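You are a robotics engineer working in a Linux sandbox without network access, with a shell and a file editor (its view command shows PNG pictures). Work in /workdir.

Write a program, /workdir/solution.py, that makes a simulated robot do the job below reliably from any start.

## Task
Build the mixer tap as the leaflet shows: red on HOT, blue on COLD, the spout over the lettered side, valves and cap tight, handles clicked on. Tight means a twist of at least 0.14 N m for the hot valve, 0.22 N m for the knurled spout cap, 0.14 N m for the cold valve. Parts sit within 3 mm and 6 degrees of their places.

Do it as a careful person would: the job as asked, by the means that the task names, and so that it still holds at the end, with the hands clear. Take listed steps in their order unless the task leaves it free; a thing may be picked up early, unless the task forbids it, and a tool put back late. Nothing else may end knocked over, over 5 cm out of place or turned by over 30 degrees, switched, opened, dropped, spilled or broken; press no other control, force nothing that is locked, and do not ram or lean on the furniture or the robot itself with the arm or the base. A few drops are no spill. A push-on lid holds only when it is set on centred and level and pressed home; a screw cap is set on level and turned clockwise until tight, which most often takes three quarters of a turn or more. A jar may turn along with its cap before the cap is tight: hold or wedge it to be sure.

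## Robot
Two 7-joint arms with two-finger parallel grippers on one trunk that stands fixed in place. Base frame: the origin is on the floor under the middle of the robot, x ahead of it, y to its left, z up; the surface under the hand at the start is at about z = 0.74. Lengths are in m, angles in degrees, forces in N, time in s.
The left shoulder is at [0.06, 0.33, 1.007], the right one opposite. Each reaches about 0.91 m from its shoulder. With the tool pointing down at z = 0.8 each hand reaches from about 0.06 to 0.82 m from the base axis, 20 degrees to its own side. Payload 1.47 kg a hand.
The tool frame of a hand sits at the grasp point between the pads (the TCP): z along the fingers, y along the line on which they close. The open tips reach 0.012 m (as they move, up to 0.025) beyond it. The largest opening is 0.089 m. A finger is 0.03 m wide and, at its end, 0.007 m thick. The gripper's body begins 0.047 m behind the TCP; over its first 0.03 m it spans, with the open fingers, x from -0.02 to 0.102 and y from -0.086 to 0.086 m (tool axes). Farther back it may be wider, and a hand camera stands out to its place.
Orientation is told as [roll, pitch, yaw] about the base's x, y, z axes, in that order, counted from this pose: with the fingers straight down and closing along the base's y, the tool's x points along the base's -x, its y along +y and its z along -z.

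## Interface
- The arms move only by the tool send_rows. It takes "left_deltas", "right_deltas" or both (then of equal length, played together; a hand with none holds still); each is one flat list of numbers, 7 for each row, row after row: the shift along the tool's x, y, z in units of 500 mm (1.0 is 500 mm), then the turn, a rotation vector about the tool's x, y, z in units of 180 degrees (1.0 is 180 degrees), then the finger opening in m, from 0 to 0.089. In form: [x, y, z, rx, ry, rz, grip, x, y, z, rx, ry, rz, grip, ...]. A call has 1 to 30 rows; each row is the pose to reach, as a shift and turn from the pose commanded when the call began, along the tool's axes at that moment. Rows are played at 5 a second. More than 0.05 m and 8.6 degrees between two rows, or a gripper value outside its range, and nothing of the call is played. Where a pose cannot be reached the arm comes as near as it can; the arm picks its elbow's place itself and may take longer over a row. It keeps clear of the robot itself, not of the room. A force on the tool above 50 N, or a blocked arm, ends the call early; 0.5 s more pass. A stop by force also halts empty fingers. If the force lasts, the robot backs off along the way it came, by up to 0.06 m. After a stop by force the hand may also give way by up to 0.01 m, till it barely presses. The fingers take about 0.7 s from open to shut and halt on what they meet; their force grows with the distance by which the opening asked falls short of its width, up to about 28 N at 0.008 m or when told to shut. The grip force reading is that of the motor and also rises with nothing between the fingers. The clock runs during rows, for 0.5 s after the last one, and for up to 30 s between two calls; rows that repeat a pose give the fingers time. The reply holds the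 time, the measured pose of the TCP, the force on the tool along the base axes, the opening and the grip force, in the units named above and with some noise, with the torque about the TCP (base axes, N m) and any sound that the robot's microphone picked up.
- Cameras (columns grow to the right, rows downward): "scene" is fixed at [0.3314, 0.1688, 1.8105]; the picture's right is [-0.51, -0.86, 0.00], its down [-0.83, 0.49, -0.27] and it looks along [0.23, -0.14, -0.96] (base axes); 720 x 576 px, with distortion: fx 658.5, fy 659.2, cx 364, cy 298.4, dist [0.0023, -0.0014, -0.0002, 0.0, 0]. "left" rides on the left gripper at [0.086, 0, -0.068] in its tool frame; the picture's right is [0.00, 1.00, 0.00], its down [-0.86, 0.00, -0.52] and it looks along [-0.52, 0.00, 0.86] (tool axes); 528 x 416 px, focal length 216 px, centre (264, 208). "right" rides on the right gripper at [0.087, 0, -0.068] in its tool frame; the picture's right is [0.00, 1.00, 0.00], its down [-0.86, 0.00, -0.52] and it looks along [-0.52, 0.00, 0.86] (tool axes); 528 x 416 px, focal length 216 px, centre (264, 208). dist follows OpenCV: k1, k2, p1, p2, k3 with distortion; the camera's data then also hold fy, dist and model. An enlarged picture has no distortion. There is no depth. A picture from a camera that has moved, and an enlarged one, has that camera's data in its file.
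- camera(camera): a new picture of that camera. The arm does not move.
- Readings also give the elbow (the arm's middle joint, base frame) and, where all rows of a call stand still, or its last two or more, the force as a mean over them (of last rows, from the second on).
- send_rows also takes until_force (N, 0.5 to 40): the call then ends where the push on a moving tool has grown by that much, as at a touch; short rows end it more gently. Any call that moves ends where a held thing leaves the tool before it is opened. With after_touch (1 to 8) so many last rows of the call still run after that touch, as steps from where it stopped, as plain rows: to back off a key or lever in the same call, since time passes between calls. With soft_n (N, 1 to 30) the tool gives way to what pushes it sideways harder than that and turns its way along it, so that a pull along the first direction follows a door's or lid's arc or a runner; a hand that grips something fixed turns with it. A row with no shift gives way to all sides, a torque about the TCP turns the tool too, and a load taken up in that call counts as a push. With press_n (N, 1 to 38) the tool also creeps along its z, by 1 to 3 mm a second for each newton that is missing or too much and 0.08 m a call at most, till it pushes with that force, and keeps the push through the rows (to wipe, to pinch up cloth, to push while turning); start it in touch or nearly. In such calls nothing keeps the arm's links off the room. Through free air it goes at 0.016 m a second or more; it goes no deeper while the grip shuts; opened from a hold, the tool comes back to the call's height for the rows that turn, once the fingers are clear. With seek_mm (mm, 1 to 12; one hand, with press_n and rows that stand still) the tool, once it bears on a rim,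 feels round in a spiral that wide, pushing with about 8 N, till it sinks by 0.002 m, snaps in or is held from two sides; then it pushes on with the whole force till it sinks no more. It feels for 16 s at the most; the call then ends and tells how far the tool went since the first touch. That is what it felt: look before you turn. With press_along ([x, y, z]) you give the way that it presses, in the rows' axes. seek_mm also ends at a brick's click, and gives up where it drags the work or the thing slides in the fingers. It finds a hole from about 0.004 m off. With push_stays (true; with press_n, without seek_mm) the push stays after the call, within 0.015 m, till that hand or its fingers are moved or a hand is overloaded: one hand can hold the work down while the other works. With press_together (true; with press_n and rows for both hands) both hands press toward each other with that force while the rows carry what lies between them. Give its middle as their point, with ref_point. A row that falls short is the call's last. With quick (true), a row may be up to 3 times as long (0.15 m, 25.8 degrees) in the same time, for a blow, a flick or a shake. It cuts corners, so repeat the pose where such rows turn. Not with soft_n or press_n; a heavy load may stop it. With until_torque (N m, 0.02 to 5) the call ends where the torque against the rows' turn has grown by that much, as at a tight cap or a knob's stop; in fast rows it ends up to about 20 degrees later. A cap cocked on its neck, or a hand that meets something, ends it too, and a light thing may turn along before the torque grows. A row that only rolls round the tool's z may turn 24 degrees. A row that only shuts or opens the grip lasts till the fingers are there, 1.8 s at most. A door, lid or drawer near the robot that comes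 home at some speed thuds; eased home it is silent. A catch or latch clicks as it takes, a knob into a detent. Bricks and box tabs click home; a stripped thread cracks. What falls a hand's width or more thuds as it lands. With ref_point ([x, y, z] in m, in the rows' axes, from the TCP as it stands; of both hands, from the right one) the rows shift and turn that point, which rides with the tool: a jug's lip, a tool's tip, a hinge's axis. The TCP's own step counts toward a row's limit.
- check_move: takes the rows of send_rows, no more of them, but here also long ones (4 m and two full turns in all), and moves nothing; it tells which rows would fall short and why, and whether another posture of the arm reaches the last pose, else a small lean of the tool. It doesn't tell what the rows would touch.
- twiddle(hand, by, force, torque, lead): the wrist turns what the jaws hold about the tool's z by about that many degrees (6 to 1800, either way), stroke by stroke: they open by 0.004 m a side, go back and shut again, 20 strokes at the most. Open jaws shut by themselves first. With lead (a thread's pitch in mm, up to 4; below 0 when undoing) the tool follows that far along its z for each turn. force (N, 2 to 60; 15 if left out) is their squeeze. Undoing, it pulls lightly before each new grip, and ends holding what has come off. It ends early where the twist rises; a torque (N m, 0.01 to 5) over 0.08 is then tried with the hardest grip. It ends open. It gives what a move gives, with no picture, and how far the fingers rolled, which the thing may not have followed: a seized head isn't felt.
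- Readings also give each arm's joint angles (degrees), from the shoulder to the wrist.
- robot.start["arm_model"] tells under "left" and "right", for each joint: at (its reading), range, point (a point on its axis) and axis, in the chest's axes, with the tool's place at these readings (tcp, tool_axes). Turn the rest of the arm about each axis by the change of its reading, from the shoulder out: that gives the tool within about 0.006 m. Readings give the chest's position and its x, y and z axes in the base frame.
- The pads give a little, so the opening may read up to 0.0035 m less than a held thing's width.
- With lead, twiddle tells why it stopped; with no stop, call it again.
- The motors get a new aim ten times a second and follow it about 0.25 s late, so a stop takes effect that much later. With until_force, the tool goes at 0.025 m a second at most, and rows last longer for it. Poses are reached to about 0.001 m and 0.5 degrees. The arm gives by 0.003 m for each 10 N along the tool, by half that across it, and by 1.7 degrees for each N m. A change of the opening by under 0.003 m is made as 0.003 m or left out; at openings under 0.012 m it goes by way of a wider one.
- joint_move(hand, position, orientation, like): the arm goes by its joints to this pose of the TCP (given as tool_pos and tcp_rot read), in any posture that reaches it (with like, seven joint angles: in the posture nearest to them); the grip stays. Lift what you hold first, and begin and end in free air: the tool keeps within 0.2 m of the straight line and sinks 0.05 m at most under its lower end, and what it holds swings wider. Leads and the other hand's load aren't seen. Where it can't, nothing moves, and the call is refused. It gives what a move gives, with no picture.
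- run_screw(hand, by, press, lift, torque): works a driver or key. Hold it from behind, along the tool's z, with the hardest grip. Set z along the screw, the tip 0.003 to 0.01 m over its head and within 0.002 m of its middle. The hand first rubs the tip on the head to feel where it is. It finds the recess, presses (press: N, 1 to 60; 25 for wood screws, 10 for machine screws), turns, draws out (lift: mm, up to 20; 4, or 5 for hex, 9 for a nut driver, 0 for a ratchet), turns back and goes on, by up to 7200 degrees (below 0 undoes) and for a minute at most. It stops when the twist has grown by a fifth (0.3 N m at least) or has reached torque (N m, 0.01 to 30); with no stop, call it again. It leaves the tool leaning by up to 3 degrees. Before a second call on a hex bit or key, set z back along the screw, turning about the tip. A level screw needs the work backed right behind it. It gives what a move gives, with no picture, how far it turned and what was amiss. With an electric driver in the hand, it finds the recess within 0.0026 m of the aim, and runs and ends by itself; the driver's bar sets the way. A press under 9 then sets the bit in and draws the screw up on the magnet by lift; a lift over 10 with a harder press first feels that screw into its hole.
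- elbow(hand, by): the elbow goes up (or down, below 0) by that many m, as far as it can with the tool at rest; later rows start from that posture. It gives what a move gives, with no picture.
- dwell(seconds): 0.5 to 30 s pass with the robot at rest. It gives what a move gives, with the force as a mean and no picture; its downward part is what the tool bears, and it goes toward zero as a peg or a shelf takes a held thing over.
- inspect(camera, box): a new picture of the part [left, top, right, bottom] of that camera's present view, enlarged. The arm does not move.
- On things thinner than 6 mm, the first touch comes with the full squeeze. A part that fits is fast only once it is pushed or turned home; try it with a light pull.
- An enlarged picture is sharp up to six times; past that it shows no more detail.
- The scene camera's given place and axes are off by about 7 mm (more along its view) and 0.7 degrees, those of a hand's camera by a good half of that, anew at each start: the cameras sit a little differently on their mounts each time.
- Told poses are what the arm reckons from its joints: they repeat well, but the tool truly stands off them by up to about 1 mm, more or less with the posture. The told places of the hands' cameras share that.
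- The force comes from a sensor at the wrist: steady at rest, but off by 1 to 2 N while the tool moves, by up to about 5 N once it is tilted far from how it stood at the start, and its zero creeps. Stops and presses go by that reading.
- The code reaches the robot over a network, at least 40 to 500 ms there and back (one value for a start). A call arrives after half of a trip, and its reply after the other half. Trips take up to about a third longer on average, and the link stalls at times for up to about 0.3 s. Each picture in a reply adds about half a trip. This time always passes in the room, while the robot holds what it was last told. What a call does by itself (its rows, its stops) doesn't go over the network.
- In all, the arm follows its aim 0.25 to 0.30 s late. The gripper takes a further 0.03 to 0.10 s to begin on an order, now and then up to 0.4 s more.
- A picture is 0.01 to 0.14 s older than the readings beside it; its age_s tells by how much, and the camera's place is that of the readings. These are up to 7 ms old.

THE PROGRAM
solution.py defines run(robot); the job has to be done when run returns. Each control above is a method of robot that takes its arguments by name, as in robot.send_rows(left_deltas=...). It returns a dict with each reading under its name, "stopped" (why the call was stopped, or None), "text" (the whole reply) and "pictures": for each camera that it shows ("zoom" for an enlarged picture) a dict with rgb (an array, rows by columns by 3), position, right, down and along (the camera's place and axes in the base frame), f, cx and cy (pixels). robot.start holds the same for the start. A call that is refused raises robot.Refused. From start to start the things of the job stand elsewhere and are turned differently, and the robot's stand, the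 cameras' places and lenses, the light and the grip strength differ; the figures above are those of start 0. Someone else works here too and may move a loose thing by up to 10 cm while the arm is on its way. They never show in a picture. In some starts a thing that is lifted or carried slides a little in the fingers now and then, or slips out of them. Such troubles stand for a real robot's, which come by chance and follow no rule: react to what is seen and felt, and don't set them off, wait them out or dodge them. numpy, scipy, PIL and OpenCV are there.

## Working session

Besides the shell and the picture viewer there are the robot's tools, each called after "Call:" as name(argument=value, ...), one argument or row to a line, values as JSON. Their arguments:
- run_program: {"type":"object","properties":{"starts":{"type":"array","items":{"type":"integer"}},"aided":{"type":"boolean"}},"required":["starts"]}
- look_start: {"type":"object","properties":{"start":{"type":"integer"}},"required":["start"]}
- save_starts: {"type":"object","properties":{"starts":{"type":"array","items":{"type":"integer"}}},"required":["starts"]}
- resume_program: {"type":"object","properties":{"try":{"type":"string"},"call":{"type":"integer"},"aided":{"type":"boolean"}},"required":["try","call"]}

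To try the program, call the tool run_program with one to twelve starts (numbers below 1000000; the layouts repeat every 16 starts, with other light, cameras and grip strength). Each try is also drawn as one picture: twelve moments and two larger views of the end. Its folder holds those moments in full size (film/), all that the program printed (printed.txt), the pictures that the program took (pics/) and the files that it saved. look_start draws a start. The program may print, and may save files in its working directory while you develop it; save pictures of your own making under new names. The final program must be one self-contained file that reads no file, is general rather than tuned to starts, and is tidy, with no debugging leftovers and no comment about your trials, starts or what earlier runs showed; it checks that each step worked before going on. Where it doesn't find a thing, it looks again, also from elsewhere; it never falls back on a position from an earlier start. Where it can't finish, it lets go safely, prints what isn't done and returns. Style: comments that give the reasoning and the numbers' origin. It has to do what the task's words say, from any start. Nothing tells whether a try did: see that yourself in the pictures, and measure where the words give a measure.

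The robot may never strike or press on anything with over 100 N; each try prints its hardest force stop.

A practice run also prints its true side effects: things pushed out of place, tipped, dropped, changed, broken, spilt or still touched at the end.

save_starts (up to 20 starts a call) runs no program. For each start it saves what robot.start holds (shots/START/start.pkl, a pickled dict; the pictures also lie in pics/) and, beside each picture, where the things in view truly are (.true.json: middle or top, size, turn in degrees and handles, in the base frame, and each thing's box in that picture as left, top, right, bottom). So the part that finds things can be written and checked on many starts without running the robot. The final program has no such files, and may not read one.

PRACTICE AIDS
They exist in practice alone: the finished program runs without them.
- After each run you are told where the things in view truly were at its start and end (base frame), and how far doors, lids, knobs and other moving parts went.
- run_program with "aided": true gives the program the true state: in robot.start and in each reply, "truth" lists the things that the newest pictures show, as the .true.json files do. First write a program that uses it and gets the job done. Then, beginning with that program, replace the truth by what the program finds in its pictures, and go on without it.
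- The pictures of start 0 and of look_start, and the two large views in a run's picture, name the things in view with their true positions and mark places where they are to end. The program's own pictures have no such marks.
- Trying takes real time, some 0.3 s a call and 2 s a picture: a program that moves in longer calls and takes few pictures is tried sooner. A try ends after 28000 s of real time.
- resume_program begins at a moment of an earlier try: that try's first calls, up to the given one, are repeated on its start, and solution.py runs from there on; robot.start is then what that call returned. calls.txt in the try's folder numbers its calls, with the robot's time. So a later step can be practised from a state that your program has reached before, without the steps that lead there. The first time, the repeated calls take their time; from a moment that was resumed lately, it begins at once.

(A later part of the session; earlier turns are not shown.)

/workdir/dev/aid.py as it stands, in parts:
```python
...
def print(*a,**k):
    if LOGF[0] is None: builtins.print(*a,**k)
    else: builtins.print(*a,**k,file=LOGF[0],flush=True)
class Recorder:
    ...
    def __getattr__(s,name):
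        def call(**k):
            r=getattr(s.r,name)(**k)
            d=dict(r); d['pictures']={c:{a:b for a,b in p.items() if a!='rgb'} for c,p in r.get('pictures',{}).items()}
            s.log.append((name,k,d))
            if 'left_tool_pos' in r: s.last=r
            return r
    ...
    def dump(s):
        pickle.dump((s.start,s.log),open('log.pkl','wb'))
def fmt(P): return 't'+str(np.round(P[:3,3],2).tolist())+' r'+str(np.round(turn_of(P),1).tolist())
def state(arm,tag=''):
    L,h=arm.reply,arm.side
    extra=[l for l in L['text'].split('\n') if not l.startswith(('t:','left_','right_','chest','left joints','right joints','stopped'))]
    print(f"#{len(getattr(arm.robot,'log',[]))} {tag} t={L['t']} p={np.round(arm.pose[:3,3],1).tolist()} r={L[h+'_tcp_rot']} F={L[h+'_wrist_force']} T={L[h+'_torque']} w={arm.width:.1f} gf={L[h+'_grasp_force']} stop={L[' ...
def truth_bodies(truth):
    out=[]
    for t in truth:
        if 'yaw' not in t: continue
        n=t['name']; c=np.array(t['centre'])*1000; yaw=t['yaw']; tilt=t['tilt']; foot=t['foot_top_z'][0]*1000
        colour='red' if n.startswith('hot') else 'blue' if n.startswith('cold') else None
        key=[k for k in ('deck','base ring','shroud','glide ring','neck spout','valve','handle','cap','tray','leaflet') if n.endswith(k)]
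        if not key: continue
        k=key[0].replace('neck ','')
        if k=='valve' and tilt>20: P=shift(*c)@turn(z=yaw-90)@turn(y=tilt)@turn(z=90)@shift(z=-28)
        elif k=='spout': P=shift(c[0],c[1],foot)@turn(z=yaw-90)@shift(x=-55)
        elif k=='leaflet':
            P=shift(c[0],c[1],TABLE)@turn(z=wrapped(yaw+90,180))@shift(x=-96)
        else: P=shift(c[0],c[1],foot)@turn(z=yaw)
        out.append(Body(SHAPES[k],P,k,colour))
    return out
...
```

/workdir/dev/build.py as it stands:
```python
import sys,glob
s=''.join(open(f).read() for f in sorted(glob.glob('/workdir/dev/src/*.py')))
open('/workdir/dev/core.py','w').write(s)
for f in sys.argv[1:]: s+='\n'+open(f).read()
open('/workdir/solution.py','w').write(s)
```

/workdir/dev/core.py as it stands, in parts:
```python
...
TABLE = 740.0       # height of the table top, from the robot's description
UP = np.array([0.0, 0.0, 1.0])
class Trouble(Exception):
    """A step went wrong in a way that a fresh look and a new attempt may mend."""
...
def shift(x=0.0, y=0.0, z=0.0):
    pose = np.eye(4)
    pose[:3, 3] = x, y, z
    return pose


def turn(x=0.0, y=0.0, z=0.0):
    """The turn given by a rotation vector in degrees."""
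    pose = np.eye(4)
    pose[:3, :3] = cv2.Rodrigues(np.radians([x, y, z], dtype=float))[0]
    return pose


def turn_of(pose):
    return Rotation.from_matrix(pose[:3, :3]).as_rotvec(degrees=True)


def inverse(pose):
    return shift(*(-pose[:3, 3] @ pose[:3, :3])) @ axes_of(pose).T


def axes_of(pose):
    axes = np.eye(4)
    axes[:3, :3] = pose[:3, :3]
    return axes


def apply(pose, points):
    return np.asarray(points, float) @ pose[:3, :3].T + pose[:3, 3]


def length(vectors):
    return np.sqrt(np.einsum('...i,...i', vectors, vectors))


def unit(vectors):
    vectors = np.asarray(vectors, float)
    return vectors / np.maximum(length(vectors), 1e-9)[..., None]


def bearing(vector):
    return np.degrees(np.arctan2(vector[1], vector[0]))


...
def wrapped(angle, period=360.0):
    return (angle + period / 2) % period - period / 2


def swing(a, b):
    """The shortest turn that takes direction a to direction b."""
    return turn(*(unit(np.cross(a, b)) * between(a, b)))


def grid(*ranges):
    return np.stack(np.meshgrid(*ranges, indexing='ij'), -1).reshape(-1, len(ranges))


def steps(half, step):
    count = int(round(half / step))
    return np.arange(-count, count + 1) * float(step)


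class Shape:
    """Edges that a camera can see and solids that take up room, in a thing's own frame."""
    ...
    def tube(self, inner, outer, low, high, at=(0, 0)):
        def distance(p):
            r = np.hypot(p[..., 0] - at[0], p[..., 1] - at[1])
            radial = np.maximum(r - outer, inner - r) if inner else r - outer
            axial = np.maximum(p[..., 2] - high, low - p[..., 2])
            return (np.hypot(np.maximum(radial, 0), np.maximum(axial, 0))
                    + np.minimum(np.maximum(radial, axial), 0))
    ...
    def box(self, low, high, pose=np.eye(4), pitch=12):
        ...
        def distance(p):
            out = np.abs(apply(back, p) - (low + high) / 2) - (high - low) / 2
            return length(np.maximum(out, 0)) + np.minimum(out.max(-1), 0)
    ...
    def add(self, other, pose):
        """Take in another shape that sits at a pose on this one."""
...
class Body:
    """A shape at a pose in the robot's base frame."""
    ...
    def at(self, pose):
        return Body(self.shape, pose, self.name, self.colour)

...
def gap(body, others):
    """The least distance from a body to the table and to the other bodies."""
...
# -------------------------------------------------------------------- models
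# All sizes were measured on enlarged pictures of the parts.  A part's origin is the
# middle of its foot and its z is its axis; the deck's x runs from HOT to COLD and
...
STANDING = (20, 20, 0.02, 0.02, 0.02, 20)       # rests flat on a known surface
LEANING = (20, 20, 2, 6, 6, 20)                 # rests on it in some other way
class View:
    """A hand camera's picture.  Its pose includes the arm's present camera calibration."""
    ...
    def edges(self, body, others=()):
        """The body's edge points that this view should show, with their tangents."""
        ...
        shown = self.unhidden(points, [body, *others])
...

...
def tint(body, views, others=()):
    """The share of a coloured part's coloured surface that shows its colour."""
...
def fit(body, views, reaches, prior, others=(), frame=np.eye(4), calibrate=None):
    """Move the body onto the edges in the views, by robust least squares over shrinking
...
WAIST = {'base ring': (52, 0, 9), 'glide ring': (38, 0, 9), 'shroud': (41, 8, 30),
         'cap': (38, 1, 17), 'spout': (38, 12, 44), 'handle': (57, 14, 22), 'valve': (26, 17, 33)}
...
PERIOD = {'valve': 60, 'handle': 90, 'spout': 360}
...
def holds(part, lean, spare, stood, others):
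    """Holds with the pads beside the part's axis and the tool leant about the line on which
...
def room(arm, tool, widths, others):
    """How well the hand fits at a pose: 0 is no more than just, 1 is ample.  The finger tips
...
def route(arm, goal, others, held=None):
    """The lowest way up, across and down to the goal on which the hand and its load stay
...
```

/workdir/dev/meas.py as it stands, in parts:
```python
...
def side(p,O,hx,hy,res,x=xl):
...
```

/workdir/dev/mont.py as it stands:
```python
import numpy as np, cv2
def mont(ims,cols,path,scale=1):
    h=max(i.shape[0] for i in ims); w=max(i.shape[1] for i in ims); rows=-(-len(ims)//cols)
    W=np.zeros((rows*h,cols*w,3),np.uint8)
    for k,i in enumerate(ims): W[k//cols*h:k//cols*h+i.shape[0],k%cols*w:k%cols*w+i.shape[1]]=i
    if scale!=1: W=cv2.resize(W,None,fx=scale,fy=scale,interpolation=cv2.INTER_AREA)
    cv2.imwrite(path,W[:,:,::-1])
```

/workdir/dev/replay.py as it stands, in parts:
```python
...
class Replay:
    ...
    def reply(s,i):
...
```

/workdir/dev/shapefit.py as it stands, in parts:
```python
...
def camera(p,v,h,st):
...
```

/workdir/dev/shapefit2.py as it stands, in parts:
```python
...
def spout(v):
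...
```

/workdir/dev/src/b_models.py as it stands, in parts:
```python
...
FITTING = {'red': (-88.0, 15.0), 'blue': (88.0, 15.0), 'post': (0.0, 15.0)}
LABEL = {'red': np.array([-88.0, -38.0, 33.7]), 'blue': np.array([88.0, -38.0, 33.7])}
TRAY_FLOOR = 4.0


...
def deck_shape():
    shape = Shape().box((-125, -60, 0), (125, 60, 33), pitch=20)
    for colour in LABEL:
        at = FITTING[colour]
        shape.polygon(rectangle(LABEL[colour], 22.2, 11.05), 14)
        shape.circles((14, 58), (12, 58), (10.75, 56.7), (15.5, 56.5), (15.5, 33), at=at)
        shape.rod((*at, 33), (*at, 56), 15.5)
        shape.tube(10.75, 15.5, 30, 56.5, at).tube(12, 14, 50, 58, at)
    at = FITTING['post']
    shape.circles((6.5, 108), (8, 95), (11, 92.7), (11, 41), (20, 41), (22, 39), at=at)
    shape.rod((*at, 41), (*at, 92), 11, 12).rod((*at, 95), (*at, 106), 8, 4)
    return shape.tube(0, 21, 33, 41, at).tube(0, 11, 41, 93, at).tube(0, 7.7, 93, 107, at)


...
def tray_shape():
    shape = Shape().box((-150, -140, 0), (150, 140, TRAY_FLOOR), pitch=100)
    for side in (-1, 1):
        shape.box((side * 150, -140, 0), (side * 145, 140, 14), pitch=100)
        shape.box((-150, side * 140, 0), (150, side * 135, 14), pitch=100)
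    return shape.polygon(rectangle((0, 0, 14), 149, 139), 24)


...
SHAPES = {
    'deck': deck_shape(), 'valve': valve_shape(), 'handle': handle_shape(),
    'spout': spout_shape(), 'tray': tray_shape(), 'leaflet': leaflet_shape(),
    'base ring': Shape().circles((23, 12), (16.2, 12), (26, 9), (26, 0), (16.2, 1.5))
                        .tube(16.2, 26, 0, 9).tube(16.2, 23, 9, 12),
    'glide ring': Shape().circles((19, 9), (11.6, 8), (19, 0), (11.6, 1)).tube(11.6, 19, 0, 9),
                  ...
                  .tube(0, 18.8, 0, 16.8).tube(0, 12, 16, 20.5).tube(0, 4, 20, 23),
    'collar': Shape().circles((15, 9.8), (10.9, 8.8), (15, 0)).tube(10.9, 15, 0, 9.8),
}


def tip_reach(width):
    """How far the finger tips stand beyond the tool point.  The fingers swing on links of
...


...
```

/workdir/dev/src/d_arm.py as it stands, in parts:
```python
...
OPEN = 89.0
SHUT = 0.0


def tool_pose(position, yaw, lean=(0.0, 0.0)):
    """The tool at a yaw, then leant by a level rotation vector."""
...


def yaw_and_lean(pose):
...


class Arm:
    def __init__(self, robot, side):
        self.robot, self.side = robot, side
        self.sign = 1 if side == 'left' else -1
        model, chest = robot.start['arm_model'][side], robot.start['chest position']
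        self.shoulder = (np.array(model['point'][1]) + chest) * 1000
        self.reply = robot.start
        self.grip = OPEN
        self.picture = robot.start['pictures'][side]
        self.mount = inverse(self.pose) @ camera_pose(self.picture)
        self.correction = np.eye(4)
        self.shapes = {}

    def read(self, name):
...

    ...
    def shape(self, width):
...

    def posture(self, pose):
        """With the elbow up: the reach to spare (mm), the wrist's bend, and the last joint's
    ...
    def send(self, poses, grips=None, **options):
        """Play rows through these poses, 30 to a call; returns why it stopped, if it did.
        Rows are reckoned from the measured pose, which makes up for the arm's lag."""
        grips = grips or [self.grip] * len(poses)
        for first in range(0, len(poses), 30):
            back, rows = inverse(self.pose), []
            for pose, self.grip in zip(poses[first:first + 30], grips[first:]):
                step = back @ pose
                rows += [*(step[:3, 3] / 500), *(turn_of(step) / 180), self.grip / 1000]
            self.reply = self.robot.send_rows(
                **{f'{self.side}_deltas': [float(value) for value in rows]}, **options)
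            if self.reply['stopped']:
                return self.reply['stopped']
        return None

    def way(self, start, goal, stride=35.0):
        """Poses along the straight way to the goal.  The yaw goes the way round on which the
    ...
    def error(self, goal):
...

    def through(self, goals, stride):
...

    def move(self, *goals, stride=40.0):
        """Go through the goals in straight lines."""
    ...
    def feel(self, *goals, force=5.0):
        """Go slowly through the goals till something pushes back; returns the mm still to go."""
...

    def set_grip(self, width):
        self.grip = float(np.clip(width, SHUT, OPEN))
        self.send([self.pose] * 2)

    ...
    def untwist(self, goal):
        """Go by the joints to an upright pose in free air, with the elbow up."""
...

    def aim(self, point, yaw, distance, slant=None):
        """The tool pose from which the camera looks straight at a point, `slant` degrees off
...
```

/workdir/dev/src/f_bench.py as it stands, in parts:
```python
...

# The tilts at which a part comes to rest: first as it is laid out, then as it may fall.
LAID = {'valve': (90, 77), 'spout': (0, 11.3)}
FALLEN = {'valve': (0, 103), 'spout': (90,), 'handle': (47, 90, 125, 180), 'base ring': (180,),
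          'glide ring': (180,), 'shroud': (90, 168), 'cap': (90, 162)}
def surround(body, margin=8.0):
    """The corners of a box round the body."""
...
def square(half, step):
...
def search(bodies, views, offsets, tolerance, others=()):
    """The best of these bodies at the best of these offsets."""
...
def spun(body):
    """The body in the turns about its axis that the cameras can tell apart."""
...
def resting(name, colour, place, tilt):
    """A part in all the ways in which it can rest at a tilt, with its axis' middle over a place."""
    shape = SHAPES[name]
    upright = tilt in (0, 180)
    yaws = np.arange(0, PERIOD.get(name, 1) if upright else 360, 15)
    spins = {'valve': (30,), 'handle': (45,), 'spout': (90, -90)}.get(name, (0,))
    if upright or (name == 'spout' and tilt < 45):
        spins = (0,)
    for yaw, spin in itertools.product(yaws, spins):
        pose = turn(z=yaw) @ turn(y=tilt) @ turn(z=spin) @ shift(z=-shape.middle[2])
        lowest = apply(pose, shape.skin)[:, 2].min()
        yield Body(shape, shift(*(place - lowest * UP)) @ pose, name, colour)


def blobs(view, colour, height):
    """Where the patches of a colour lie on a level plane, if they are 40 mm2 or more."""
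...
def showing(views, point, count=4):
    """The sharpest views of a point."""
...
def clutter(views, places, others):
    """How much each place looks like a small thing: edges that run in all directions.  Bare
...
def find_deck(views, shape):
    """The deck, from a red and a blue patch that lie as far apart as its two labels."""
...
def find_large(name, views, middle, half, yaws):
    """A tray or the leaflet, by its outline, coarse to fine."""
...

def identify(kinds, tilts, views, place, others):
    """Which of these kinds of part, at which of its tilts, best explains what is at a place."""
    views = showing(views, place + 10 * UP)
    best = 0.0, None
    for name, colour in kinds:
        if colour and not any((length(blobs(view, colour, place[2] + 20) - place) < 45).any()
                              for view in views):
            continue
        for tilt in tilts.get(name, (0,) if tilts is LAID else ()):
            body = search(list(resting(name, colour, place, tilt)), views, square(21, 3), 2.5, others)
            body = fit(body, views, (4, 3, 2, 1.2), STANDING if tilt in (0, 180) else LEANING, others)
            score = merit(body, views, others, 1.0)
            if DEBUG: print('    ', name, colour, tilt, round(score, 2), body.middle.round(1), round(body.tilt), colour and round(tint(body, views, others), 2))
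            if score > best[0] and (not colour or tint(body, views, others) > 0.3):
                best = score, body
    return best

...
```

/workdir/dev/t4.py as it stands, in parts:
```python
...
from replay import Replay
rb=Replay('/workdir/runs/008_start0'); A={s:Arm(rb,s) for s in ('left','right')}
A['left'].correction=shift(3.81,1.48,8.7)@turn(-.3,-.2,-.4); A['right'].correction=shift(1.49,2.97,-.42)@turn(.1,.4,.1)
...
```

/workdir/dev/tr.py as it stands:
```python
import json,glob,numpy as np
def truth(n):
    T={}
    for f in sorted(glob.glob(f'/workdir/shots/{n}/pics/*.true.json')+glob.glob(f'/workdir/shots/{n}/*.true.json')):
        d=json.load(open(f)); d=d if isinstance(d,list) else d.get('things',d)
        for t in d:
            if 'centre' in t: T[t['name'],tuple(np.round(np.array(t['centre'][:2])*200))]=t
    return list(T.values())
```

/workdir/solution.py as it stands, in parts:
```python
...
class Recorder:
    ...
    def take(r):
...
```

```bash
cd /workdir; cp -r dev/src dev/src_old1; python3 - <<'E'
p='dev/src/f_bench.py'; s=open(p).read()
head=s.split("def identify(")[0]
head=head.replace("""    yaws = np.arange(0, PERIOD.get(name, 1) if upright else 360, 15)
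""","""    yaws = np.arange(0, PERIOD.get(name, 1) if upright else 360, 15)
""")
body='''def identify(name, colour, tilt, views, place, others):
    """A part at a tilt, fitted to whatever is within 20 mm of a place; and how well it fits."""
    if colour and not any((length(blobs(view, colour, place[2] + 20) - place) < 45).any()
                          for view in views):
        return 0.0, None
    ways = list(resting(name, colour, place, tilt))
    body = search(ways, views, square(21, 3), 2.5, others)
    if len(ways) > 1:
        pivot = shift(*apply(body.pose, body.shape.middle * UP))
        ways = [body.at(pivot @ turn(z=yaw) @ inverse(pivot) @ body.pose) for yaw in steps(9, 3)]
        body = search(ways, views, square(3, 1.5), 1.8, others)
    body = fit(body, views, (3, 2, 1.5, 1.2), STANDING if tilt in (0, 180) else LEANING, others)
    if colour and tint(body, views, others) < 0.3:
        return 0.0, None
    return merit(body, views, others, 1.0), body


# --------------------------------------------------------------------- bench

class Bench:
    """The two arms, and what is known to be on the table."""

    def __init__(self, robot):
        self.robot = robot
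        self.left, self.right = Arm(robot, 'left'), Arm(robot, 'right')
        self.deck = None
        self.fixtures = []      # trays and the leaflet
        self.holders = []       # the trays' collars and the peg under the spout
        self.loose = []         # parts that are not on the deck yet
        self.fitted = []        # parts on the deck, with poses in its frame

    def others(self, *but):
        return [body for body in (self.deck, *self.fixtures, *self.holders, *self.loose)
                if body and body not in but]

    def floor(self, points):
        """The height of the table, tray or deck under points."""
        heights = np.full(np.shape(points)[:-1], TABLE)
        for body in (*self.fixtures, self.deck):
            if body.name in FLOORS:
                *half, height = FLOORS[body.name]
                heights[(np.abs(apply(inverse(body.pose), points)[..., :2]) < half).all(-1)] += height
        return heights

    def site(self, fitting, height=0.0):
        return self.deck.pose @ shift(*FITTING[fitting], height)

    def mount(self, part):
        """From now on the part counts as a piece of the deck."""
        self.loose.remove(part)
        self.fitted.append(part.at(inverse(self.deck.pose) @ part.pose))
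        self.deck.shape = deck_shape()
        for piece in self.fitted:
            self.deck.shape.add(piece.shape, piece.pose)

    def park(self, arm):
        """High over its own side of the table, out of the other arm's way."""
        place = np.array([510.0, 520 * arm.sign, 1000])
        goal = tool_pose(place, bearing(place - arm.shoulder) + 180)
        if arm.error(goal)[0] > 10:
            self.rise(arm)
            arm.untwist(goal)

    def rise(self, arm):
        """Up and back into the free air, where a move by the joints may swing wide."""
        out = (arm.pose[:3, 3] - arm.shoulder) * (1, 1, 0)
        place = arm.shoulder * (1, 1, 0) + unit(out) * np.clip(length(out), 430, 520)
        place[2] = max(arm.pose[2, 3], 970)
        arm.move(*route(arm, tool_pose(place, yaw_and_lean(arm.pose)[0]), self.others()))

    def travel(self, arm, goal, held=None):
        """Take the hand to a pose, and with it the part that it holds."""
        self.park(self.right if arm is self.left else self.left)
        if arm.twisted and not held:
            self.rise(arm)
            arm.untwist(tool_pose(arm.pose[:3, 3], bearing(arm.pose[:3, 3] - arm.shoulder) + 180))
        carried = held and inverse(arm.pose) @ held.pose
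        try:
            arm.move(*route(arm, goal, self.others(held), held))
        finally:
            if held:
                held.pose = arm.pose @ carried

    def look_at(self, arm, point, yaw, distance, slant=None):
        """Take the camera to where it looks at a point, or as near as the arm goes with ease.
        At a yaw of 180 it looks back towards the shoulder, at 90 and 270 across."""
        pose = arm.aim(point, bearing(point - arm.shoulder) + yaw * arm.sign, distance, slant)
        inward = unit((arm.shoulder - pose[:3, 3]) * (1, 1, 0))
        for _ in range(60):
            if arm.posture(pose)[0] < 30:
                pose = shift(*(10 * inward)) @ pose
            elif gap(Body(arm.shape(OPEN), pose), self.others()) < 29:
                pose = shift(z=10) @ pose
            else:
                break
        arm.grip = OPEN
        self.travel(arm, pose)

    def look_at_deck(self, arm, yaw, distance):
        """One picture of the whole deck and one of each fitting."""
        self.look_at(arm, self.deck.middle, yaw, distance)
        return [arm.view(surround(self.deck))] + [
            arm.view(apply(self.site(fitting), grid((-30, 30), (-30, 30), (33, 115))))
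            for fitting in FITTING]

    def calibrate(self, arm):
        """Seen from three sides, the deck tells where it is and how the camera sits."""
        views = [view for yaw, distance in ((70, 300), (160, 235), (270, 270))
                 for view in self.look_at_deck(arm, yaw, distance)]
        deck = fit(self.deck, views[::4], (12, 8, 5, 3, 2, 1.5), STANDING, calibrate=arm)
        deck = fit(deck, views, (2, 1.5, 1, 0.7), STANDING, calibrate=arm)
        if merit(deck, views) < SURE:
            arm.correction = np.eye(4)
            raise Trouble(f'the {arm.side} camera does not make out the deck')
        arm.calibrated = True
        self.deck.pose = deck.pose

    def photograph(self, arm, y, yaws):
        """A patch of the table, 530 mm square, from two sides: a whole picture and four enlarged."""
        middle, views = np.array([570.0, y, TABLE]), []
        for yaw in yaws:
            self.look_at(arm, middle, yaw, 380, 25)
            views += [arm.view()] + [arm.view(middle + corner + grid((-145, 145), (-145, 145), [0]))
                                     for corner in grid((-120, 120), (-120, 120), [0])]
        return views

    def survey(self, wanted, yaws):
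        """Look over the whole table and find the deck and the wanted parts afresh."""
        views = self.photograph(self.right, -210, yaws)
        views += self.photograph(self.left, 440, yaws) + self.photograph(self.left, 120, yaws)
        wide = views[::5] + [self.left.first, self.right.first] * (not self.fixtures)
        deck = find_deck(views, self.deck.shape if self.deck else SHAPES['deck'])
        self.deck = fit(deck, showing(views, deck.middle), (6, 4, 3, 2), STANDING)
        self.fixtures = self.fixtures or [find_large('leaflet', wide, (850, 100), 250, steps(30, 5))]
        for arm in (self.right, self.left):
            if not arm.calibrated:
                self.calibrate(arm)
        self.fixtures[1:] = [find_large('tray', wide, (620, y), 200, np.arange(0, 180, 5))
                             for y in (420, -200)]
        self.find_parts(views, wanted)

    def find_parts(self, views, wanted):
        """Name what is at each cluttered place, the most cluttered first: as the parts are laid
        out, and then, if some are missing, as they might lie after a fall."""
        places = grid(np.arange(290, 860, 8), np.arange(-470, 710, 8), [0.0])
        places[:, 2] = self.floor(places)
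        screens = [self.deck, self.fixtures[0]]
        busy = clutter(views, places + 10 * UP, screens)
        busy[self.fixtures[0].distance(places, cap=60) < 50] = 0
        missing, found = list(wanted) + [('collar', None)] * 2, []
        for tilts, usual in ((LAID, (0,)), (FALLEN, ())):
            kinds, left = set(missing), busy.copy()
            while left.max() > 0.22 and set(missing) - {('collar', None)} * (tilts is FALLEN):
                place = places[left.argmax()]
                left[length(places - place) < 26] = 0
                near = showing(views, place + 10 * UP)
                guesses = [identify(name, colour, tilt, near, place, screens)
                           for name, colour in kinds for tilt in tilts.get(name, usual)]
                score, body = max(guesses, key=lambda guess: guess[0], default=(0, None))
                if score > SURE and (body.name, body.colour) in missing:
                    if body.tilt < 2 and self.floor(body.middle) != place[2]:
                        under = np.r_[body.pose[:2, 3], self.floor(body.middle)]
                        body = identify(body.name, body.colour, 0, near, under, screens)[1] or body
                    missing.remove((body.name, body.colour))
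                    found.append(body)
                    taken = body.distance(places * (1, 1, 0) + body.middle * UP) < 16
                    left[taken] = busy[taken] = 0
        self.loose = [body for body in found if body.name != 'collar']
        self.holders = [body for body in self.holders if body.name == 'peg']
        self.holders += [body for body in found if body.name == 'collar']
        for body in self.loose:
            if body.name == 'spout' and body.tilt < 5:
                self.holders.append(Body(SHAPES['peg'], body.pose @ shift(x=116), 'peg'))
'''
body=body.replace("""            while left.max() > 0.22 and set(missing) - {('collar', None)} * (tilts is FALLEN):
""","""            while left.max() > 0.22 and any(tilts.get(name, usual) for name, _ in missing):
""")
head=head.replace("""# The tilts at which""","""SURE = 0.5      # a merit from which a fit is believed: true ones reach 0.6 to 0.9
# The tilts at which""")
open(p,'w').write(head+body)

p='dev/src/b_models.py'; s=open(p).read()
s=s.replace("TRAY_FLOOR = 4.0\n","FLOORS = {'tray': (150, 140, 4), 'deck': (125, 60, 33)}     # half length, half width, height\n")
s=s.replace("box((-150, -140, 0), (150, 140, TRAY_FLOOR), pitch=100)","box((-150, -140, 0), FLOORS['tray'], pitch=100)")
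s=s.replace("box((-125, -60, 0), (125, 60, 33), pitch=20)","box((-125, -60, 0), FLOORS['deck'], pitch=20)")
s=s.replace("""(15, 0)).tube(10.9, 15, 0, 9.8),
""","""(15, 0)).tube(10.9, 15, 0, 9.8),
    'peg': Shape().tube(0, 9, 0, 21),
""")
open(p,'w').write(s)

p='dev/src/d_arm.py'; s=open(p).read()
s=s.replace("""        self.correction = np.eye(4)
        self.shapes = {}
""","""        self.correction, self.calibrated = np.eye(4), False
        self.shapes = {}
        self.first = View(self.picture, self)
        self.heard = ''
""")
s=s.replace("""            if self.reply['stopped']:
                return self.reply['stopped']
""","""            self.heard += str(self.reply.get('heard') or '')
            if self.reply['stopped']:
                return self.reply['stopped']
""")
s=s.replace("""    def set_grip(self, width):""","""    def ease_off(self, rest):
        \"\"\"Take the load off the tool, which gives 0.3 mm for each N along it and half that across.
        `rest` is what the force read in free air.\"\"\"
        self.send([shift(*((self.read('wrist_force') - rest) * GIVE)) @ self.pose] * 3)

    def push(self, most, rest):
        \"\"\"Push down in steps of some 6 N till something snaps in or `most` N are reached.  Left
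        to itself the arm would push sideways too, so each step yields to that.\"\"\"
        self.heard = ''
        for _ in range(20):
            load = self.read('wrist_force') - rest
            if 'snap' in self.heard or load[2] > most - 1:
                break
            change = np.r_[load[:2], -min(most - load[2], 6.5)]
            if self.send([shift(*(change * GIVE)) @ self.pose] * 3):
                break
        self.ease_off(rest)

    def set_grip(self, width):""")
s=s.replace("SHUT = 0.0\n","SHUT = 0.0\nGIVE = np.array([0.15, 0.15, 0.3])          # mm for each N, with the tool upright\n")
open(p,'w').write(s)
E
cat > dev/src/g_job.py <<'E'

# ------------------------------------------------------------------ handling

class Plan:
    def __init__(self, score, arm=None, hold=None, goal=None):
        self.score, self.arm, self.hold, self.goal = score, arm, hold, goal


class Handler(Bench):
    """Picks parts up and sets them down."""

    held = None     # the arm that carries a part, the part, and the tool's pose where it took it

    def plan(self, arm, part, goals, leans, stood=True):
        """The hold that leaves most room both where the part is and at one of the goals.
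        Among equals, the one with the least turning of the wrist."""
        others, picks = self.others(part), []
        if length(part.middle - arm.shoulder) > 850 or arm.sign * part.middle[1] < -230:
            return Plan(0.0)

        def turning(a, b):
            return 1 - abs(arm.posture(a)[2] - arm.posture(b)[2]) / 1500

        for lean, (spare, worth) in itertools.product(leans, ((7.0, 1.0), (3.5, 0.6))):
            for hold in holds(part, lean, spare, stood, others):
                tool = part.pose @ hold.pose
                score = room(arm, tool, (hold.width, hold.opening), others) * worth
                picks.append((score * turning(arm.pose, tool), hold))
        best = Plan(0.0)
        for score, hold in sorted(picks, key=lambda pick: -pick[0]):
            if score <= best.score + 0.02:
                break
            ends = [(turning(part.pose @ hold.pose, goal @ hold.pose), arm.ease(goal @ hold.pose), goal)
                    for goal in goals]
            for worth, ease, goal in sorted(ends, key=lambda end: -end[0] * end[1]):
                if min(score, ease * worth) <= best.score + 0.02:
                    break
                there = room(arm, goal @ hold.pose, (hold.width, hold.width + 12), others) * worth
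                if min(score, there) > best.score and gap(part.at(shift(z=20) @ goal), others) > -3:
                    best = Plan(min(score, there), arm, hold, goal)
        return best

    def free_spots(self, part):
        """Places on the bare table in front of the robot that suit the left hand."""
        spots = grid(np.arange(370, 500, 40), np.arange(-100, 260, 50), [TABLE + 8])
        space = np.min([other.distance(spots, cap=110.0) for other in self.others(part)], axis=0)
        ease = np.array([self.left.ease(tool_pose(spot + 20 * UP, 180)) for spot in spots])
        worth = np.minimum(space / 110, ease)
        return [shift(*spots[k, :2], TABLE) for k in np.argsort(-worth)[:6] if worth[k] > 0.7 * worth.max()]

    def sight(self, arm, part):
        """Find the part again near where it was, in a close picture from where the hand is."""
        view, others = arm.view(surround(part, 16)), self.others(part)
        found = search(spun(part), [view], square(12, 1.5), 1.5, others)
        found = fit(found, [view], (3, 2, 1, 0.7), LEANING if 2 < part.tilt < 178 else STANDING, others)
        if merit(found, [view], others) < 0.45:
            raise Trouble(f'the {part.name} is not where it was')
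        # Of the turns in which it looks the same, keep the one for which the hold was planned.
        spin = turn_of(inverse(part.pose) @ found.pose)[2]
        part.pose = found.pose @ turn(z=wrapped(spin, PERIOD.get(part.name, 1e-6)) - spin)

    def in_hand(self, arm, part, view, others=()):
        """Measure how the part sits in the fingers, where it may have slid down or swung."""
        if arm.width < 4:
            raise Trouble(f'the {part.name} is not in the fingers')
        pivot = shift(*part.middle) @ axes_of(arm.pose)
        scored = []
        for slid, swung in itertools.product((0, 3, 6, 9, 12, -3), (0, -7, 7)):
            start = part.at(shift(z=-slid) @ pivot @ turn(y=swung) @ inverse(pivot) @ part.pose)
            found = fit(start, [view], (2, 1.5, 1, 0.7), (2, 1, 2, 1, 3, 4), others, frame=arm.pose)
            # The less it must have moved, the likelier a fit is.
            change = inverse(part.pose) @ found.pose
            moved = length(found.middle - part.middle) + length(turn_of(change)[:2])
            scored.append((merit(found, [view], others, 0.5) - 0.004 * moved, found))
        found = max(scored, key=lambda entry: entry[0])[1]
        if merit(found, [view], others) < 0.4:
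            raise Trouble(f'the {part.name} sits badly in the fingers')
        part.pose = found.pose

    def close_on(self, arm, tool, width, name):
        """Feel down to a pose with open fingers and shut them on something of a known width."""
        if arm.feel(shift(z=40) @ tool, tool) > 2.5:
            raise Trouble(f'the fingers met something beside the {name}')
        arm.set_grip(SHUT)
        if abs(arm.width - width) > 5:
            raise Trouble(f'the fingers missed the {name}')

    def pick(self, arm, part, hold):
        arm.grip = hold.opening
        self.travel(arm, shift(z=50) @ part.pose @ hold.pose)
        self.sight(arm, part)
        self.close_on(arm, part.pose @ hold.pose, hold.width, part.name)
        self.held = arm, part, arm.pose
        self.carry(arm, part, arm.move, shift(z=18) @ arm.pose, stride=10)

    @staticmethod
    def carry(arm, part, motion, *goals, **options):
        """Make one of the arm's motions and keep track of the part in its fingers."""
        carried = inverse(arm.pose) @ part.pose
        try:
            return motion(*goals, **options)
        finally:
            part.pose = arm.pose @ carried

    @staticmethod
    def tool_for(arm, part, goal):
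        return goal @ inverse(part.pose) @ arm.pose

    def let_go(self, arm):
        self.held = None
        arm.set_grip(arm.width + 12)
        arm.move(shift(z=50) @ arm.pose, stride=15)

    def set_down(self, arm, part, goal):
        self.travel(arm, shift(z=15) @ self.tool_for(arm, part, goal), part)
        self.in_hand(arm, part, arm.view(surround(part, 12)))
        tool = self.tool_for(arm, part, goal)
        if self.carry(arm, part, arm.feel, shift(z=8) @ tool, shift(z=-4) @ tool, force=3) > 9:
            raise Trouble(f'something is under the {part.name}')
        self.let_go(arm)
        part.pose = shift(*(part.pose - goal)[:2, 3]) @ goal

    def relay(self, part):
        """Move a part to where, and to how, the left hand can take it from straight above."""
        spots, turns = self.free_spots(part), [turn(z=yaw) for yaw in range(0, 360, 20)]
        # The spout's nozzle hangs 21.5 mm over its foot, 107 mm beyond the foot's edge.
        rest = shift(x=19) @ turn(y=11.3) @ shift(x=-19) if part.name == 'spout' else np.eye(4)
        goals = [spot @ yaw @ rest for spot in spots for yaw in turns]
        arms = self.left, self.right
        if part.tilt < 30:
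            tries = [(goals, (0,), True), (goals, (-12, 12, -24, 24), True)]
        else:
            # Lying across the left arm's line of reach, it can be stood up from either side.
            level = swing(part.pose[:3, 2], part.pose[:3, 2] * (1, 1, 0)) @ axes_of(part.pose)
            lying = turn(z=-bearing(level[:3, 2])) @ level @ shift(*-part.shape.middle)
            lying = shift(z=WAIST[part.name][0] / 2) @ lying
            across = [spot @ turn(z=bearing(spot[:3, 3] - self.left.shoulder) + yaw) @ lying
                      for spot in spots for yaw in (90, -90)]
            tries = [(goals, (-35, -30, -25, 25, 30, 35, -60, -55, 55, 60), True),
                     (across, (0, -15, 15), False)]
        best = Plan(0.0)
        for goals, leans, stood in tries:
            for arm in arms:
                best = max(best, self.plan(arm, part, goals, leans, stood), key=lambda plan: plan.score)
            if best.score > 0.3:
                break
        if not best.arm:
            raise Trouble(f'no way to grip the {part.name}')
        self.pick(best.arm, part, best.hold)
        self.set_down(best.arm, part, best.goal)

    def free_hands(self):
        """After a mishap: put back what is still held, open the fingers and draw the hands up."""
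        if self.held and self.held[0].width > 4:
            arm, part, origin = self.held
            try:
                self.carry(arm, part, arm.move, shift(z=30) @ arm.pose, stride=15)
                self.travel(arm, shift(z=30) @ origin, part)
                arm.feel(origin, force=3)
            except (Trouble, self.robot.Refused) as trouble:
                print(f'The {part.name} could not be put back: {trouble}.')
        self.held = None
        for arm in (self.left, self.right):
            if arm.pose[2, 3] < 950:
                arm.set_grip(arm.width + 12)
                arm.send(arm.through([shift(z=70) @ arm.pose], 15))
E
cat > dev/src/h_steps.py <<'E'


# ------------------------------------------------------------------- the job

class Step:
    """A part for a fitting.  Heights are over the deck's underside: `mouth` is the top of what
    the part goes over or into, `rest` is where its foot lands, and `home` where it is to end."""

    def __init__(self, name, colour, fitting, mouth, rest, home, tight=None):
        self.name, self.colour, self.fitting, self.tight = name, colour, fitting, tight
        self.mouth, self.rest, self.home = mouth, rest, home

    def __str__(self):
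        place = {'red': 'HOT', 'blue': 'COLD', 'post': 'the post'}[self.fitting]
        return f'{self.colour + " " if self.colour else ""}{self.name} on {place}'


# The leaflet's order.  A seat ends at 58, a tight valve's spindle at 98, and the post at 108.
STEPS = [
    *(Step('base ring', None, side, 58, 33, 33) for side in LABEL),
    *(Step('valve', side, side, 58, 46.5, 42.4, tight=0.14) for side in LABEL),
    *(Step('shroud', None, side, 99, 45, 45) for side in LABEL),
    *(Step('handle', side, side, 99, 84.8, 83.9) for side in LABEL),
    Step('glide ring', None, 'post', 108, 41, 41),
    Step('spout', None, 'post', 108, 50, 50),
    Step('cap', None, 'post', 108, 98, 95, tight=0.22),
]
# To press a part home: the fingers' opening, the height of the face that they bear on, and the
# most force.  Push fits take up to 45 N, and the arm stops itself at 50.
PRESS = {'base ring': (34, 12, 12), 'glide ring': (25, 9, 12), 'shroud': (12, 35.5, 12),
         'spout': (25, 45, 46), 'handle': (SHUT, 28, 47)}
# To turn a part: the height of the finger tips, some 4 mm clear of the seat or the spout.
TIPS = {'valve': 62.5, 'cap': 99.5}


class Builder(Handler):
    """Carries out the leaflet's steps."""

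    def goals(self, step):
        """The spout's neck goes over the lettered side, a handle's arms along the deck's edges."""
        yaws = {'spout': (-90,), 'handle': (0, 90, 180, 270)}.get(step.name, range(0, 360, 15))
        return [self.site(step.fitting, step.rest) @ turn(z=yaw) for yaw in yaws]

    def fetch(self, step):
        """Pick up the step's part with the left hand; returns it and where it is to go."""
        parts = [part for part in self.loose if (part.name, part.colour) == (step.name, step.colour)]
        if not parts:
            raise Trouble(f'the {step.name} is not to be seen')
        part = max(parts, key=lambda part: part.middle[1])
        for _ in range(5):
            if part.tilt < 30:
                leans = (0,) if part.tilt < 6 else (-part.tilt, 0, part.tilt)
                plan = self.plan(self.left, part, self.goals(step), leans)
                if plan.score > 0.1:
                    self.pick(self.left, part, plan.hold)
                    return part, inverse(self.deck.pose) @ plan.goal
            self.relay(part)
        raise Trouble(f'the {step.name} cannot be taken from above')

    def see_deck(self, view, part):
        """Follow the deck, as the camera sees it from here; one fitting tells little of its yaw."""
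        seen = fit(self.deck, [view], (3, 2, 1, 0.7), (20, 20, 0.02, 0.02, 0.02, 0.15), [part])
        if merit(seen, [view], [part]) < 0.4:
            raise Trouble('the deck is not where it was')
        self.deck.pose = seen.pose

    def view_site(self, step, part):
        low = max(33, step.rest - 15)
        fitting = apply(self.site(step.fitting), grid((-24, 24), (-24, 24), (low, step.mouth)))
        return self.left.view(np.vstack([surround(part, 10), fitting]))

    def height(self, part):
        return part.pose[2, 3] - self.deck.pose[2, 3]

    def set_on(self, step, part, goal):
        """Hold the part over its fitting, line the two up in one picture, and lower it by feel."""
        arm, entry = self.left, step.mouth - step.rest

        def tool(rise):
            return shift(z=rise) @ self.tool_for(arm, part, self.deck.pose @ goal)

        self.travel(arm, tool(entry + 14), part)
        for _ in range(5):
            view = self.view_site(step, part)
            self.in_hand(arm, part, view)
            self.see_deck(view, part)
            if gap(Body(arm.shape(arm.width + 12), tool(1)), self.others(part)) < 0:
                raise Trouble(f'the {part.name} has slid too far in the fingers')
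            miss, lean = arm.error(tool(entry + 14))
            if miss > 4 or lean > 2.5:
                self.carry(arm, part, arm.move, tool(entry + 14), stride=10)
                continue
            rest = arm.read('wrist_force')
            self.carry(arm, part, arm.feel, tool(entry + 6), tool(-2))
            if self.height(part) > step.rest + 2:
                self.carry(arm, part, arm.send, [arm.pose] * 8, press_n=9)
            self.carry(arm, part, arm.ease_off, rest)
            if self.height(part) > step.rest + 2:
                self.in_hand(arm, part, self.view_site(step, part), [self.deck])
            if self.height(part) < step.mouth - 0.6 * entry:
                return self.let_go(arm)
            self.carry(arm, part, arm.move, tool(entry + 14), stride=10)
        raise Trouble(f'the {part.name} does not go on')

    def look_on(self, step, part):
        """Measure how a part sits on its fitting; returns its pose relative to where it is to end."""
        view = self.view_site(step, part)
        self.see_deck(view, part)
        others, place = [self.deck], self.site(step.fitting)
        spin = turn(z=bearing((inverse(place) @ part.pose)[:3, 0]))
        starts = [part.at(place @ shift(z=z) @ spin) for z in np.arange(step.home, step.mouth + 2, 2)]
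        fits = [fit(search(spun(start), [view], np.zeros((1, 3)), 1.2, others), [view],
                    (2, 1.5, 1, 0.7), (0.7, 0.7, 3, 1, 1, 20), others) for start in starts[:12]]
        found = max(fits, key=lambda body: merit(body, [view], others, 0.5))
        if merit(found, [view], others) < 0.45:
            raise Trouble(f'the {part.name} is not on its fitting')
        part.pose = found.pose
        return inverse(self.site(step.fitting, step.home)) @ part.pose

    def yaws_at(self, step, part, height, width):
        """The widest range of tool yaws, lowest and highest, in which the hand is free on a
        fitting with its tips at a height."""
        arm = self.left
        place = self.site(step.fitting, height + tip_reach(width))[:3, 3]
        yaws = bearing(place - arm.shoulder) + 180 + steps(135, 15)
        hands = (Body(arm.shape(width), shift(z=8) @ tool_pose(place, yaw)) for yaw in yaws)
        free = [gap(hand, self.others(part)) > 6 for hand in hands]
        runs = [[yaw for yaw, _ in run] for clear, run in
                itertools.groupby(zip(yaws, free), key=lambda pair: pair[1]) if clear]
        if not runs:
            raise Trouble(f'no room for the hand at the {part.name}')
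        widest = max(runs, key=len)
        return widest[0], widest[-1]

    def press(self, step, part):
        """Press a part home with the finger tips; returns whether it snapped in."""
        arm, (width, face, force) = self.left, PRESS[part.name]
        low, high = self.yaws_at(step, part, step.home + face, width)
        yaw = (low + high) / 2 + wrapped(yaw_and_lean(arm.pose)[0] - (low + high) / 2)
        top = self.site(step.fitting, self.height(part) + face + tip_reach(width))[:3, 3]
        tool = tool_pose(top, np.clip(yaw, low, high))
        self.travel(arm, shift(z=25) @ tool)
        arm.set_grip(width)
        rest = arm.read('wrist_force')
        arm.feel(shift(z=step.home - self.height(part) - 3) @ tool, force=4)
        arm.push(force, rest)
        snapped = 'snap' in arm.heard
        arm.move(shift(z=15) @ tool, stride=10)
        arm.grip = 60.0
        arm.move(shift(z=35) @ tool, stride=10)
        return snapped

    def screw(self, step, part):
        """Turn a part clockwise, stroke by stroke, till it takes half as much again as is asked."""
        arm, width, period = self.left, WAIST[part.name][0], PERIOD.get(part.name, 15)
        low, high = self.yaws_at(step, part, TIPS[part.name], width + 10)
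        if high - low < 75:
            raise Trouble(f'no room to turn the {part.name}')
        place = self.site(step.fitting, TIPS[part.name] + tip_reach(width))[:3, 3]

        def yaw():
            return (low + high) / 2 + wrapped(yaw_and_lean(arm.pose)[0] - (low + high) / 2)

        def wind(by, pace, **options):
            # The tool follows the thread's lead of 1.5 mm a turn.
            angles = np.linspace(0, by, int(abs(by) / pace) + 2)[1:]
            rows = [arm.pose @ turn(z=angle) @ shift(z=angle / 240) for angle in angles]
            return arm.send(rows + rows[-1:] * (0 if options else 2), **options)

        def regrip():
            """Open, go back by whole flats and shut; returns what the twist reads without a load."""
            arm.set_grip(width + 10)
            back, start = (high - yaw() + 3) // period * period, tool_pose(place, yaw())
            rows = [start @ turn(z=-angle) for angle in np.linspace(0, back, int(back / 22) + 2)]
            arm.send(rows + rows[-1:] * 3)
            zero = arm.read('torque')[2]
            arm.set_grip(SHUT)
            if abs(arm.width - width) > 5:
                raise Trouble(f'the fingers missed the {part.name}')
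            return zero

        first = high - (high - bearing(part.pose[:3, 0])) % period
        arm.grip = width + 14
        self.travel(arm, shift(z=45) @ tool_pose(place, first))
        self.close_on(arm, tool_pose(place, first), width, part.name)
        for stroke in range(int(2200 / (high - low - 30))):
            # A light push lets the thread take.  A fast stroke ends some 15 degrees late, so it
            # ends at a low twist, and the rest is wound up in small steps, read at rest.
            push = {'press_n': 4} if stroke == 0 else {}
            stopped = wind(yaw() - low, 10, until_torque=0.6 * step.tight, **push)
            zero = regrip()
            twist, since = 0.0, yaw()
            while stopped and since - yaw() < (12 if twist < 0.5 * step.tight else 60):
                wind(1.5, 1.5)
                twist = arm.read('torque')[2] - zero
                LOG('twist', round(since - yaw(), 1), round(twist, 3))
                if twist > 1.5 * step.tight:
                    return self.let_go(arm)
        raise Trouble(f'the {part.name} does not take the thread')

    def install(self, step):
        part, goal = self.fetch(step)
        self.set_on(step, part, goal)
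        off = self.look_on(step, part)
        if step.tight:
            self.screw(step, part)
            off = self.look_on(step, part)
        elif step.name == 'handle' or off[2, 3] > 1.2:
            LOG('snapped', self.press(step, part))
            off = self.look_on(step, part)
        self.mount(part)
E
cat > dev/aid2.py <<'E'
# ---- development: logging
LOG=print
def spy(cls,name,after):
    f=getattr(cls,name)
    def g(*a,**k):
        r=f(*a,**k); after(r,*a,**k); return r
    setattr(cls,name,g)
def ncall(x): return len(getattr(x.robot,'log',[]))
def _send(r,arm,poses,grips=None,**o):
    if o or r or arm.reply.get('heard') or arm.reply[arm.side+'_wrist_force'][2]>8: state(arm,str(o))
spy(Arm,'send',_send)
spy(Arm,'set_grip',lambda r,arm,w: w==0 and state(arm,f'grip {w:.0f}'))
spy(Handler,'plan',lambda r,s,arm,part,goals,leans,*a,**k: print('plan',arm.side,part.name,part.colour,round(leans[0]),round(r.score,2), (r.hold.width,r.hold.spare,np.round(yaw_and_lean(part.pose@r.hold.pose)[1]).tolist(),r.goal[:2,3].round().tolist()) if r.arm else ''))
MERIT=[0]
_merit=merit
def merit(*a,**k):
    MERIT[0]=_merit(*a,**k); return MERIT[0]
def watch(cls,name,which):
    f=getattr(cls,name)
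    def g(s,*a,**k):
        b=which(s,*a); p=b.pose.copy(); ok='FAIL'
        try:
            r=f(s,*a,**k); ok=''; return r
        finally:
            d=shift(*-b.shape.middle)@inverse(p)@b.pose@shift(*b.shape.middle)
            print(f'   {name} #{ncall(s)}',b.name,fmt(d),round(MERIT[0],2),ok,('=> '+fmt(r)) if not ok and name=='look_on' else '')
    setattr(cls,name,g)
watch(Handler,'sight',lambda s,arm,part:part); watch(Handler,'in_hand',lambda s,arm,part,*a:part)
watch(Builder,'see_deck',lambda s,*a:s.deck); watch(Builder,'look_on',lambda s,step,part:part)
spy(Bench,'calibrate',lambda r,s,arm: print('calibrated',arm.side,fmt(arm.correction),round(MERIT[0],2),'deck',fmt(s.deck.pose)))
spy(Bench,'survey',lambda r,s,*a: print(f'survey #{ncall(s)}',[(b.name,b.colour,b.middle.round().tolist(),round(b.tilt)) for b in s.fixtures+s.holders+s.loose]))
_install=Builder.install
def _inst(s,step,*a):
    print(f'==== {step} #{ncall(s)} t={s.left.reply["t"]}'); return _install(s,step,*a)
Builder.install=_inst
E
cat > dev/x3.py <<'E'
def go(robot):
    job=Builder(robot); job.survey([(s.name,s.colour) for s in STEPS],(90,270))
    for step in STEPS[8:]: job.install(step)
    job.look_at_deck(job.left,90,250)
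    job.park(job.left); robot.camera(camera='scene')
E
python3 dev/build.py dev/aid.py dev/aid2.py dev/x3.py; python3 -c "
import sys; sys.path.insert(0,'/workdir'); import solution"
```

```text
(no output)
```

```bash
cd /workdir; cat > dev/t5.py <<'E'
from off import *
import core
from replay import Replay
from tr import truth
exec(open('/workdir/dev/aid.py').read().split('def truth_bodies')[1].join(['def truth_bodies','']).split('def run')[0])
run=sys.argv[1]; n=int(run.split('start')[1])%16
rb=Replay('/workdir/runs/'+run); B=Builder(rb); A={'left':B.left,'right':B.right}
V=[]; last=rb.start
def mk(side,reply,pic): A[side].reply=reply; return View(pic,A[side])
for i,(nm,k,r) in enumerate(rb.rec):
    if 'left_tool_pos' in r: last=r
    for c,p in (rb.reply(i)['pictures'] if r.get('pictures') else {}).items():
        if k['camera']!='scene' and len(V)<54: V.append(mk(k['camera'],last,p))
if run<'011': V=V[32:42]+V[12:32]+V[42:]+V[:12]
q=iter(V)
B.photograph=lambda *a:[next(q) for _ in range(10)]
B.look_at_deck=lambda *a:[next(q) for _ in range(4)]
sc={}
_id=core.identify
def idf(*a):
    r=_id(*a); sc[id(r[1])]=r[0]; keep.append(r); return r
keep=[]; core.identify=idf
t=time.time(); B.survey([(s.name,s.colour) for s in STEPS],(90,270))
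TB=truth_bodies(truth(n)); s=f'{run} {time.time()-t:.0f}s '
for b in [B.deck]+B.loose:
    tb=min([x for x in TB if x.name==b.name],key=lambda x:length(x.middle-b.middle))
    s+=f"{b.name[:4]} {sc.get(id(b),0):.2f} {(b.middle-tb.middle).round().astype(int).tolist()}{round(b.tilt) or ''}; ".replace(', ',',')
ok=[b.middle for b in B.loose+B.holders]
print(s,len(B.loose),[b.name for b in B.holders],'false',round(max([r[0] for r in keep if r[1] and min(length(np.array(ok)-r[1].middle))>30],default=0),2))
pickle.dump([(b.name,b.colour,b.pose) for b in [B.deck]+B.fixtures+B.holders+B.loose],open(f'/workdir/dev/lay{n}.pkl','wb'))
E
cd dev; for r in 0 18 19; do echo 010_start$r; done | xargs -P2 -n1 python3 t5.py 2>&1 | tail -20
```

```text
010_start0 74s deck 0.00 [0,-1,0]; shro 0.73 [0,0,0]; glid 0.89 [0,0,0]; hand 0.72 [0,0,0]; shro 0.75 [0,0,0]; valv 0.66 [1,-1,0]87; valv 0.70 [0,1,-1]90; cap 0.66 [0,0,0]; hand 0.70 [0,0,0]; spou 0.70 [0,-1,0]; base 0.85 [0,0,0]; base 0.75 [2,-1,0];  11 ['collar', 'collar', 'peg'] false 0.51
010_start19 68s deck 0.00 [-1,2,0]; glid 0.53 [95,-267,29]; cap 0.76 [-2,2,0]; shro 0.68 [-3,2,0]; hand 0.74 [0,0,0]; valv 0.57 [0,0,-3]81; hand 0.63 [-1,2,0]; base 0.82 [0,1,0]; spou 0.75 [-1,1,0]; shro 0.73 [-1,1,0]; base 0.81 [-1,1,0]; valv 0.71 [-1,0,0]89;  11 ['collar', 'collar', 'peg'] false 0.95
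010_start18 166s deck 0.00 [0,-2,0]; shro 0.75 [0,-1,0]; glid 0.92 [1,-1,0]; cap 0.78 [1,-1,0]; shro 0.65 [0,-2,0]; base 0.76 [0,-1,0]; hand 0.72 [1,-1,0]; base 0.88 [1,-1,0]; spou 0.64 [2,-1,0]; hand 0.62 [1,-1,0]; valv 0.60 [1,0,2]89; valv 0.64 [1,-2,0]89;  11 ['collar', 'collar', 'peg'] false 0.79
```

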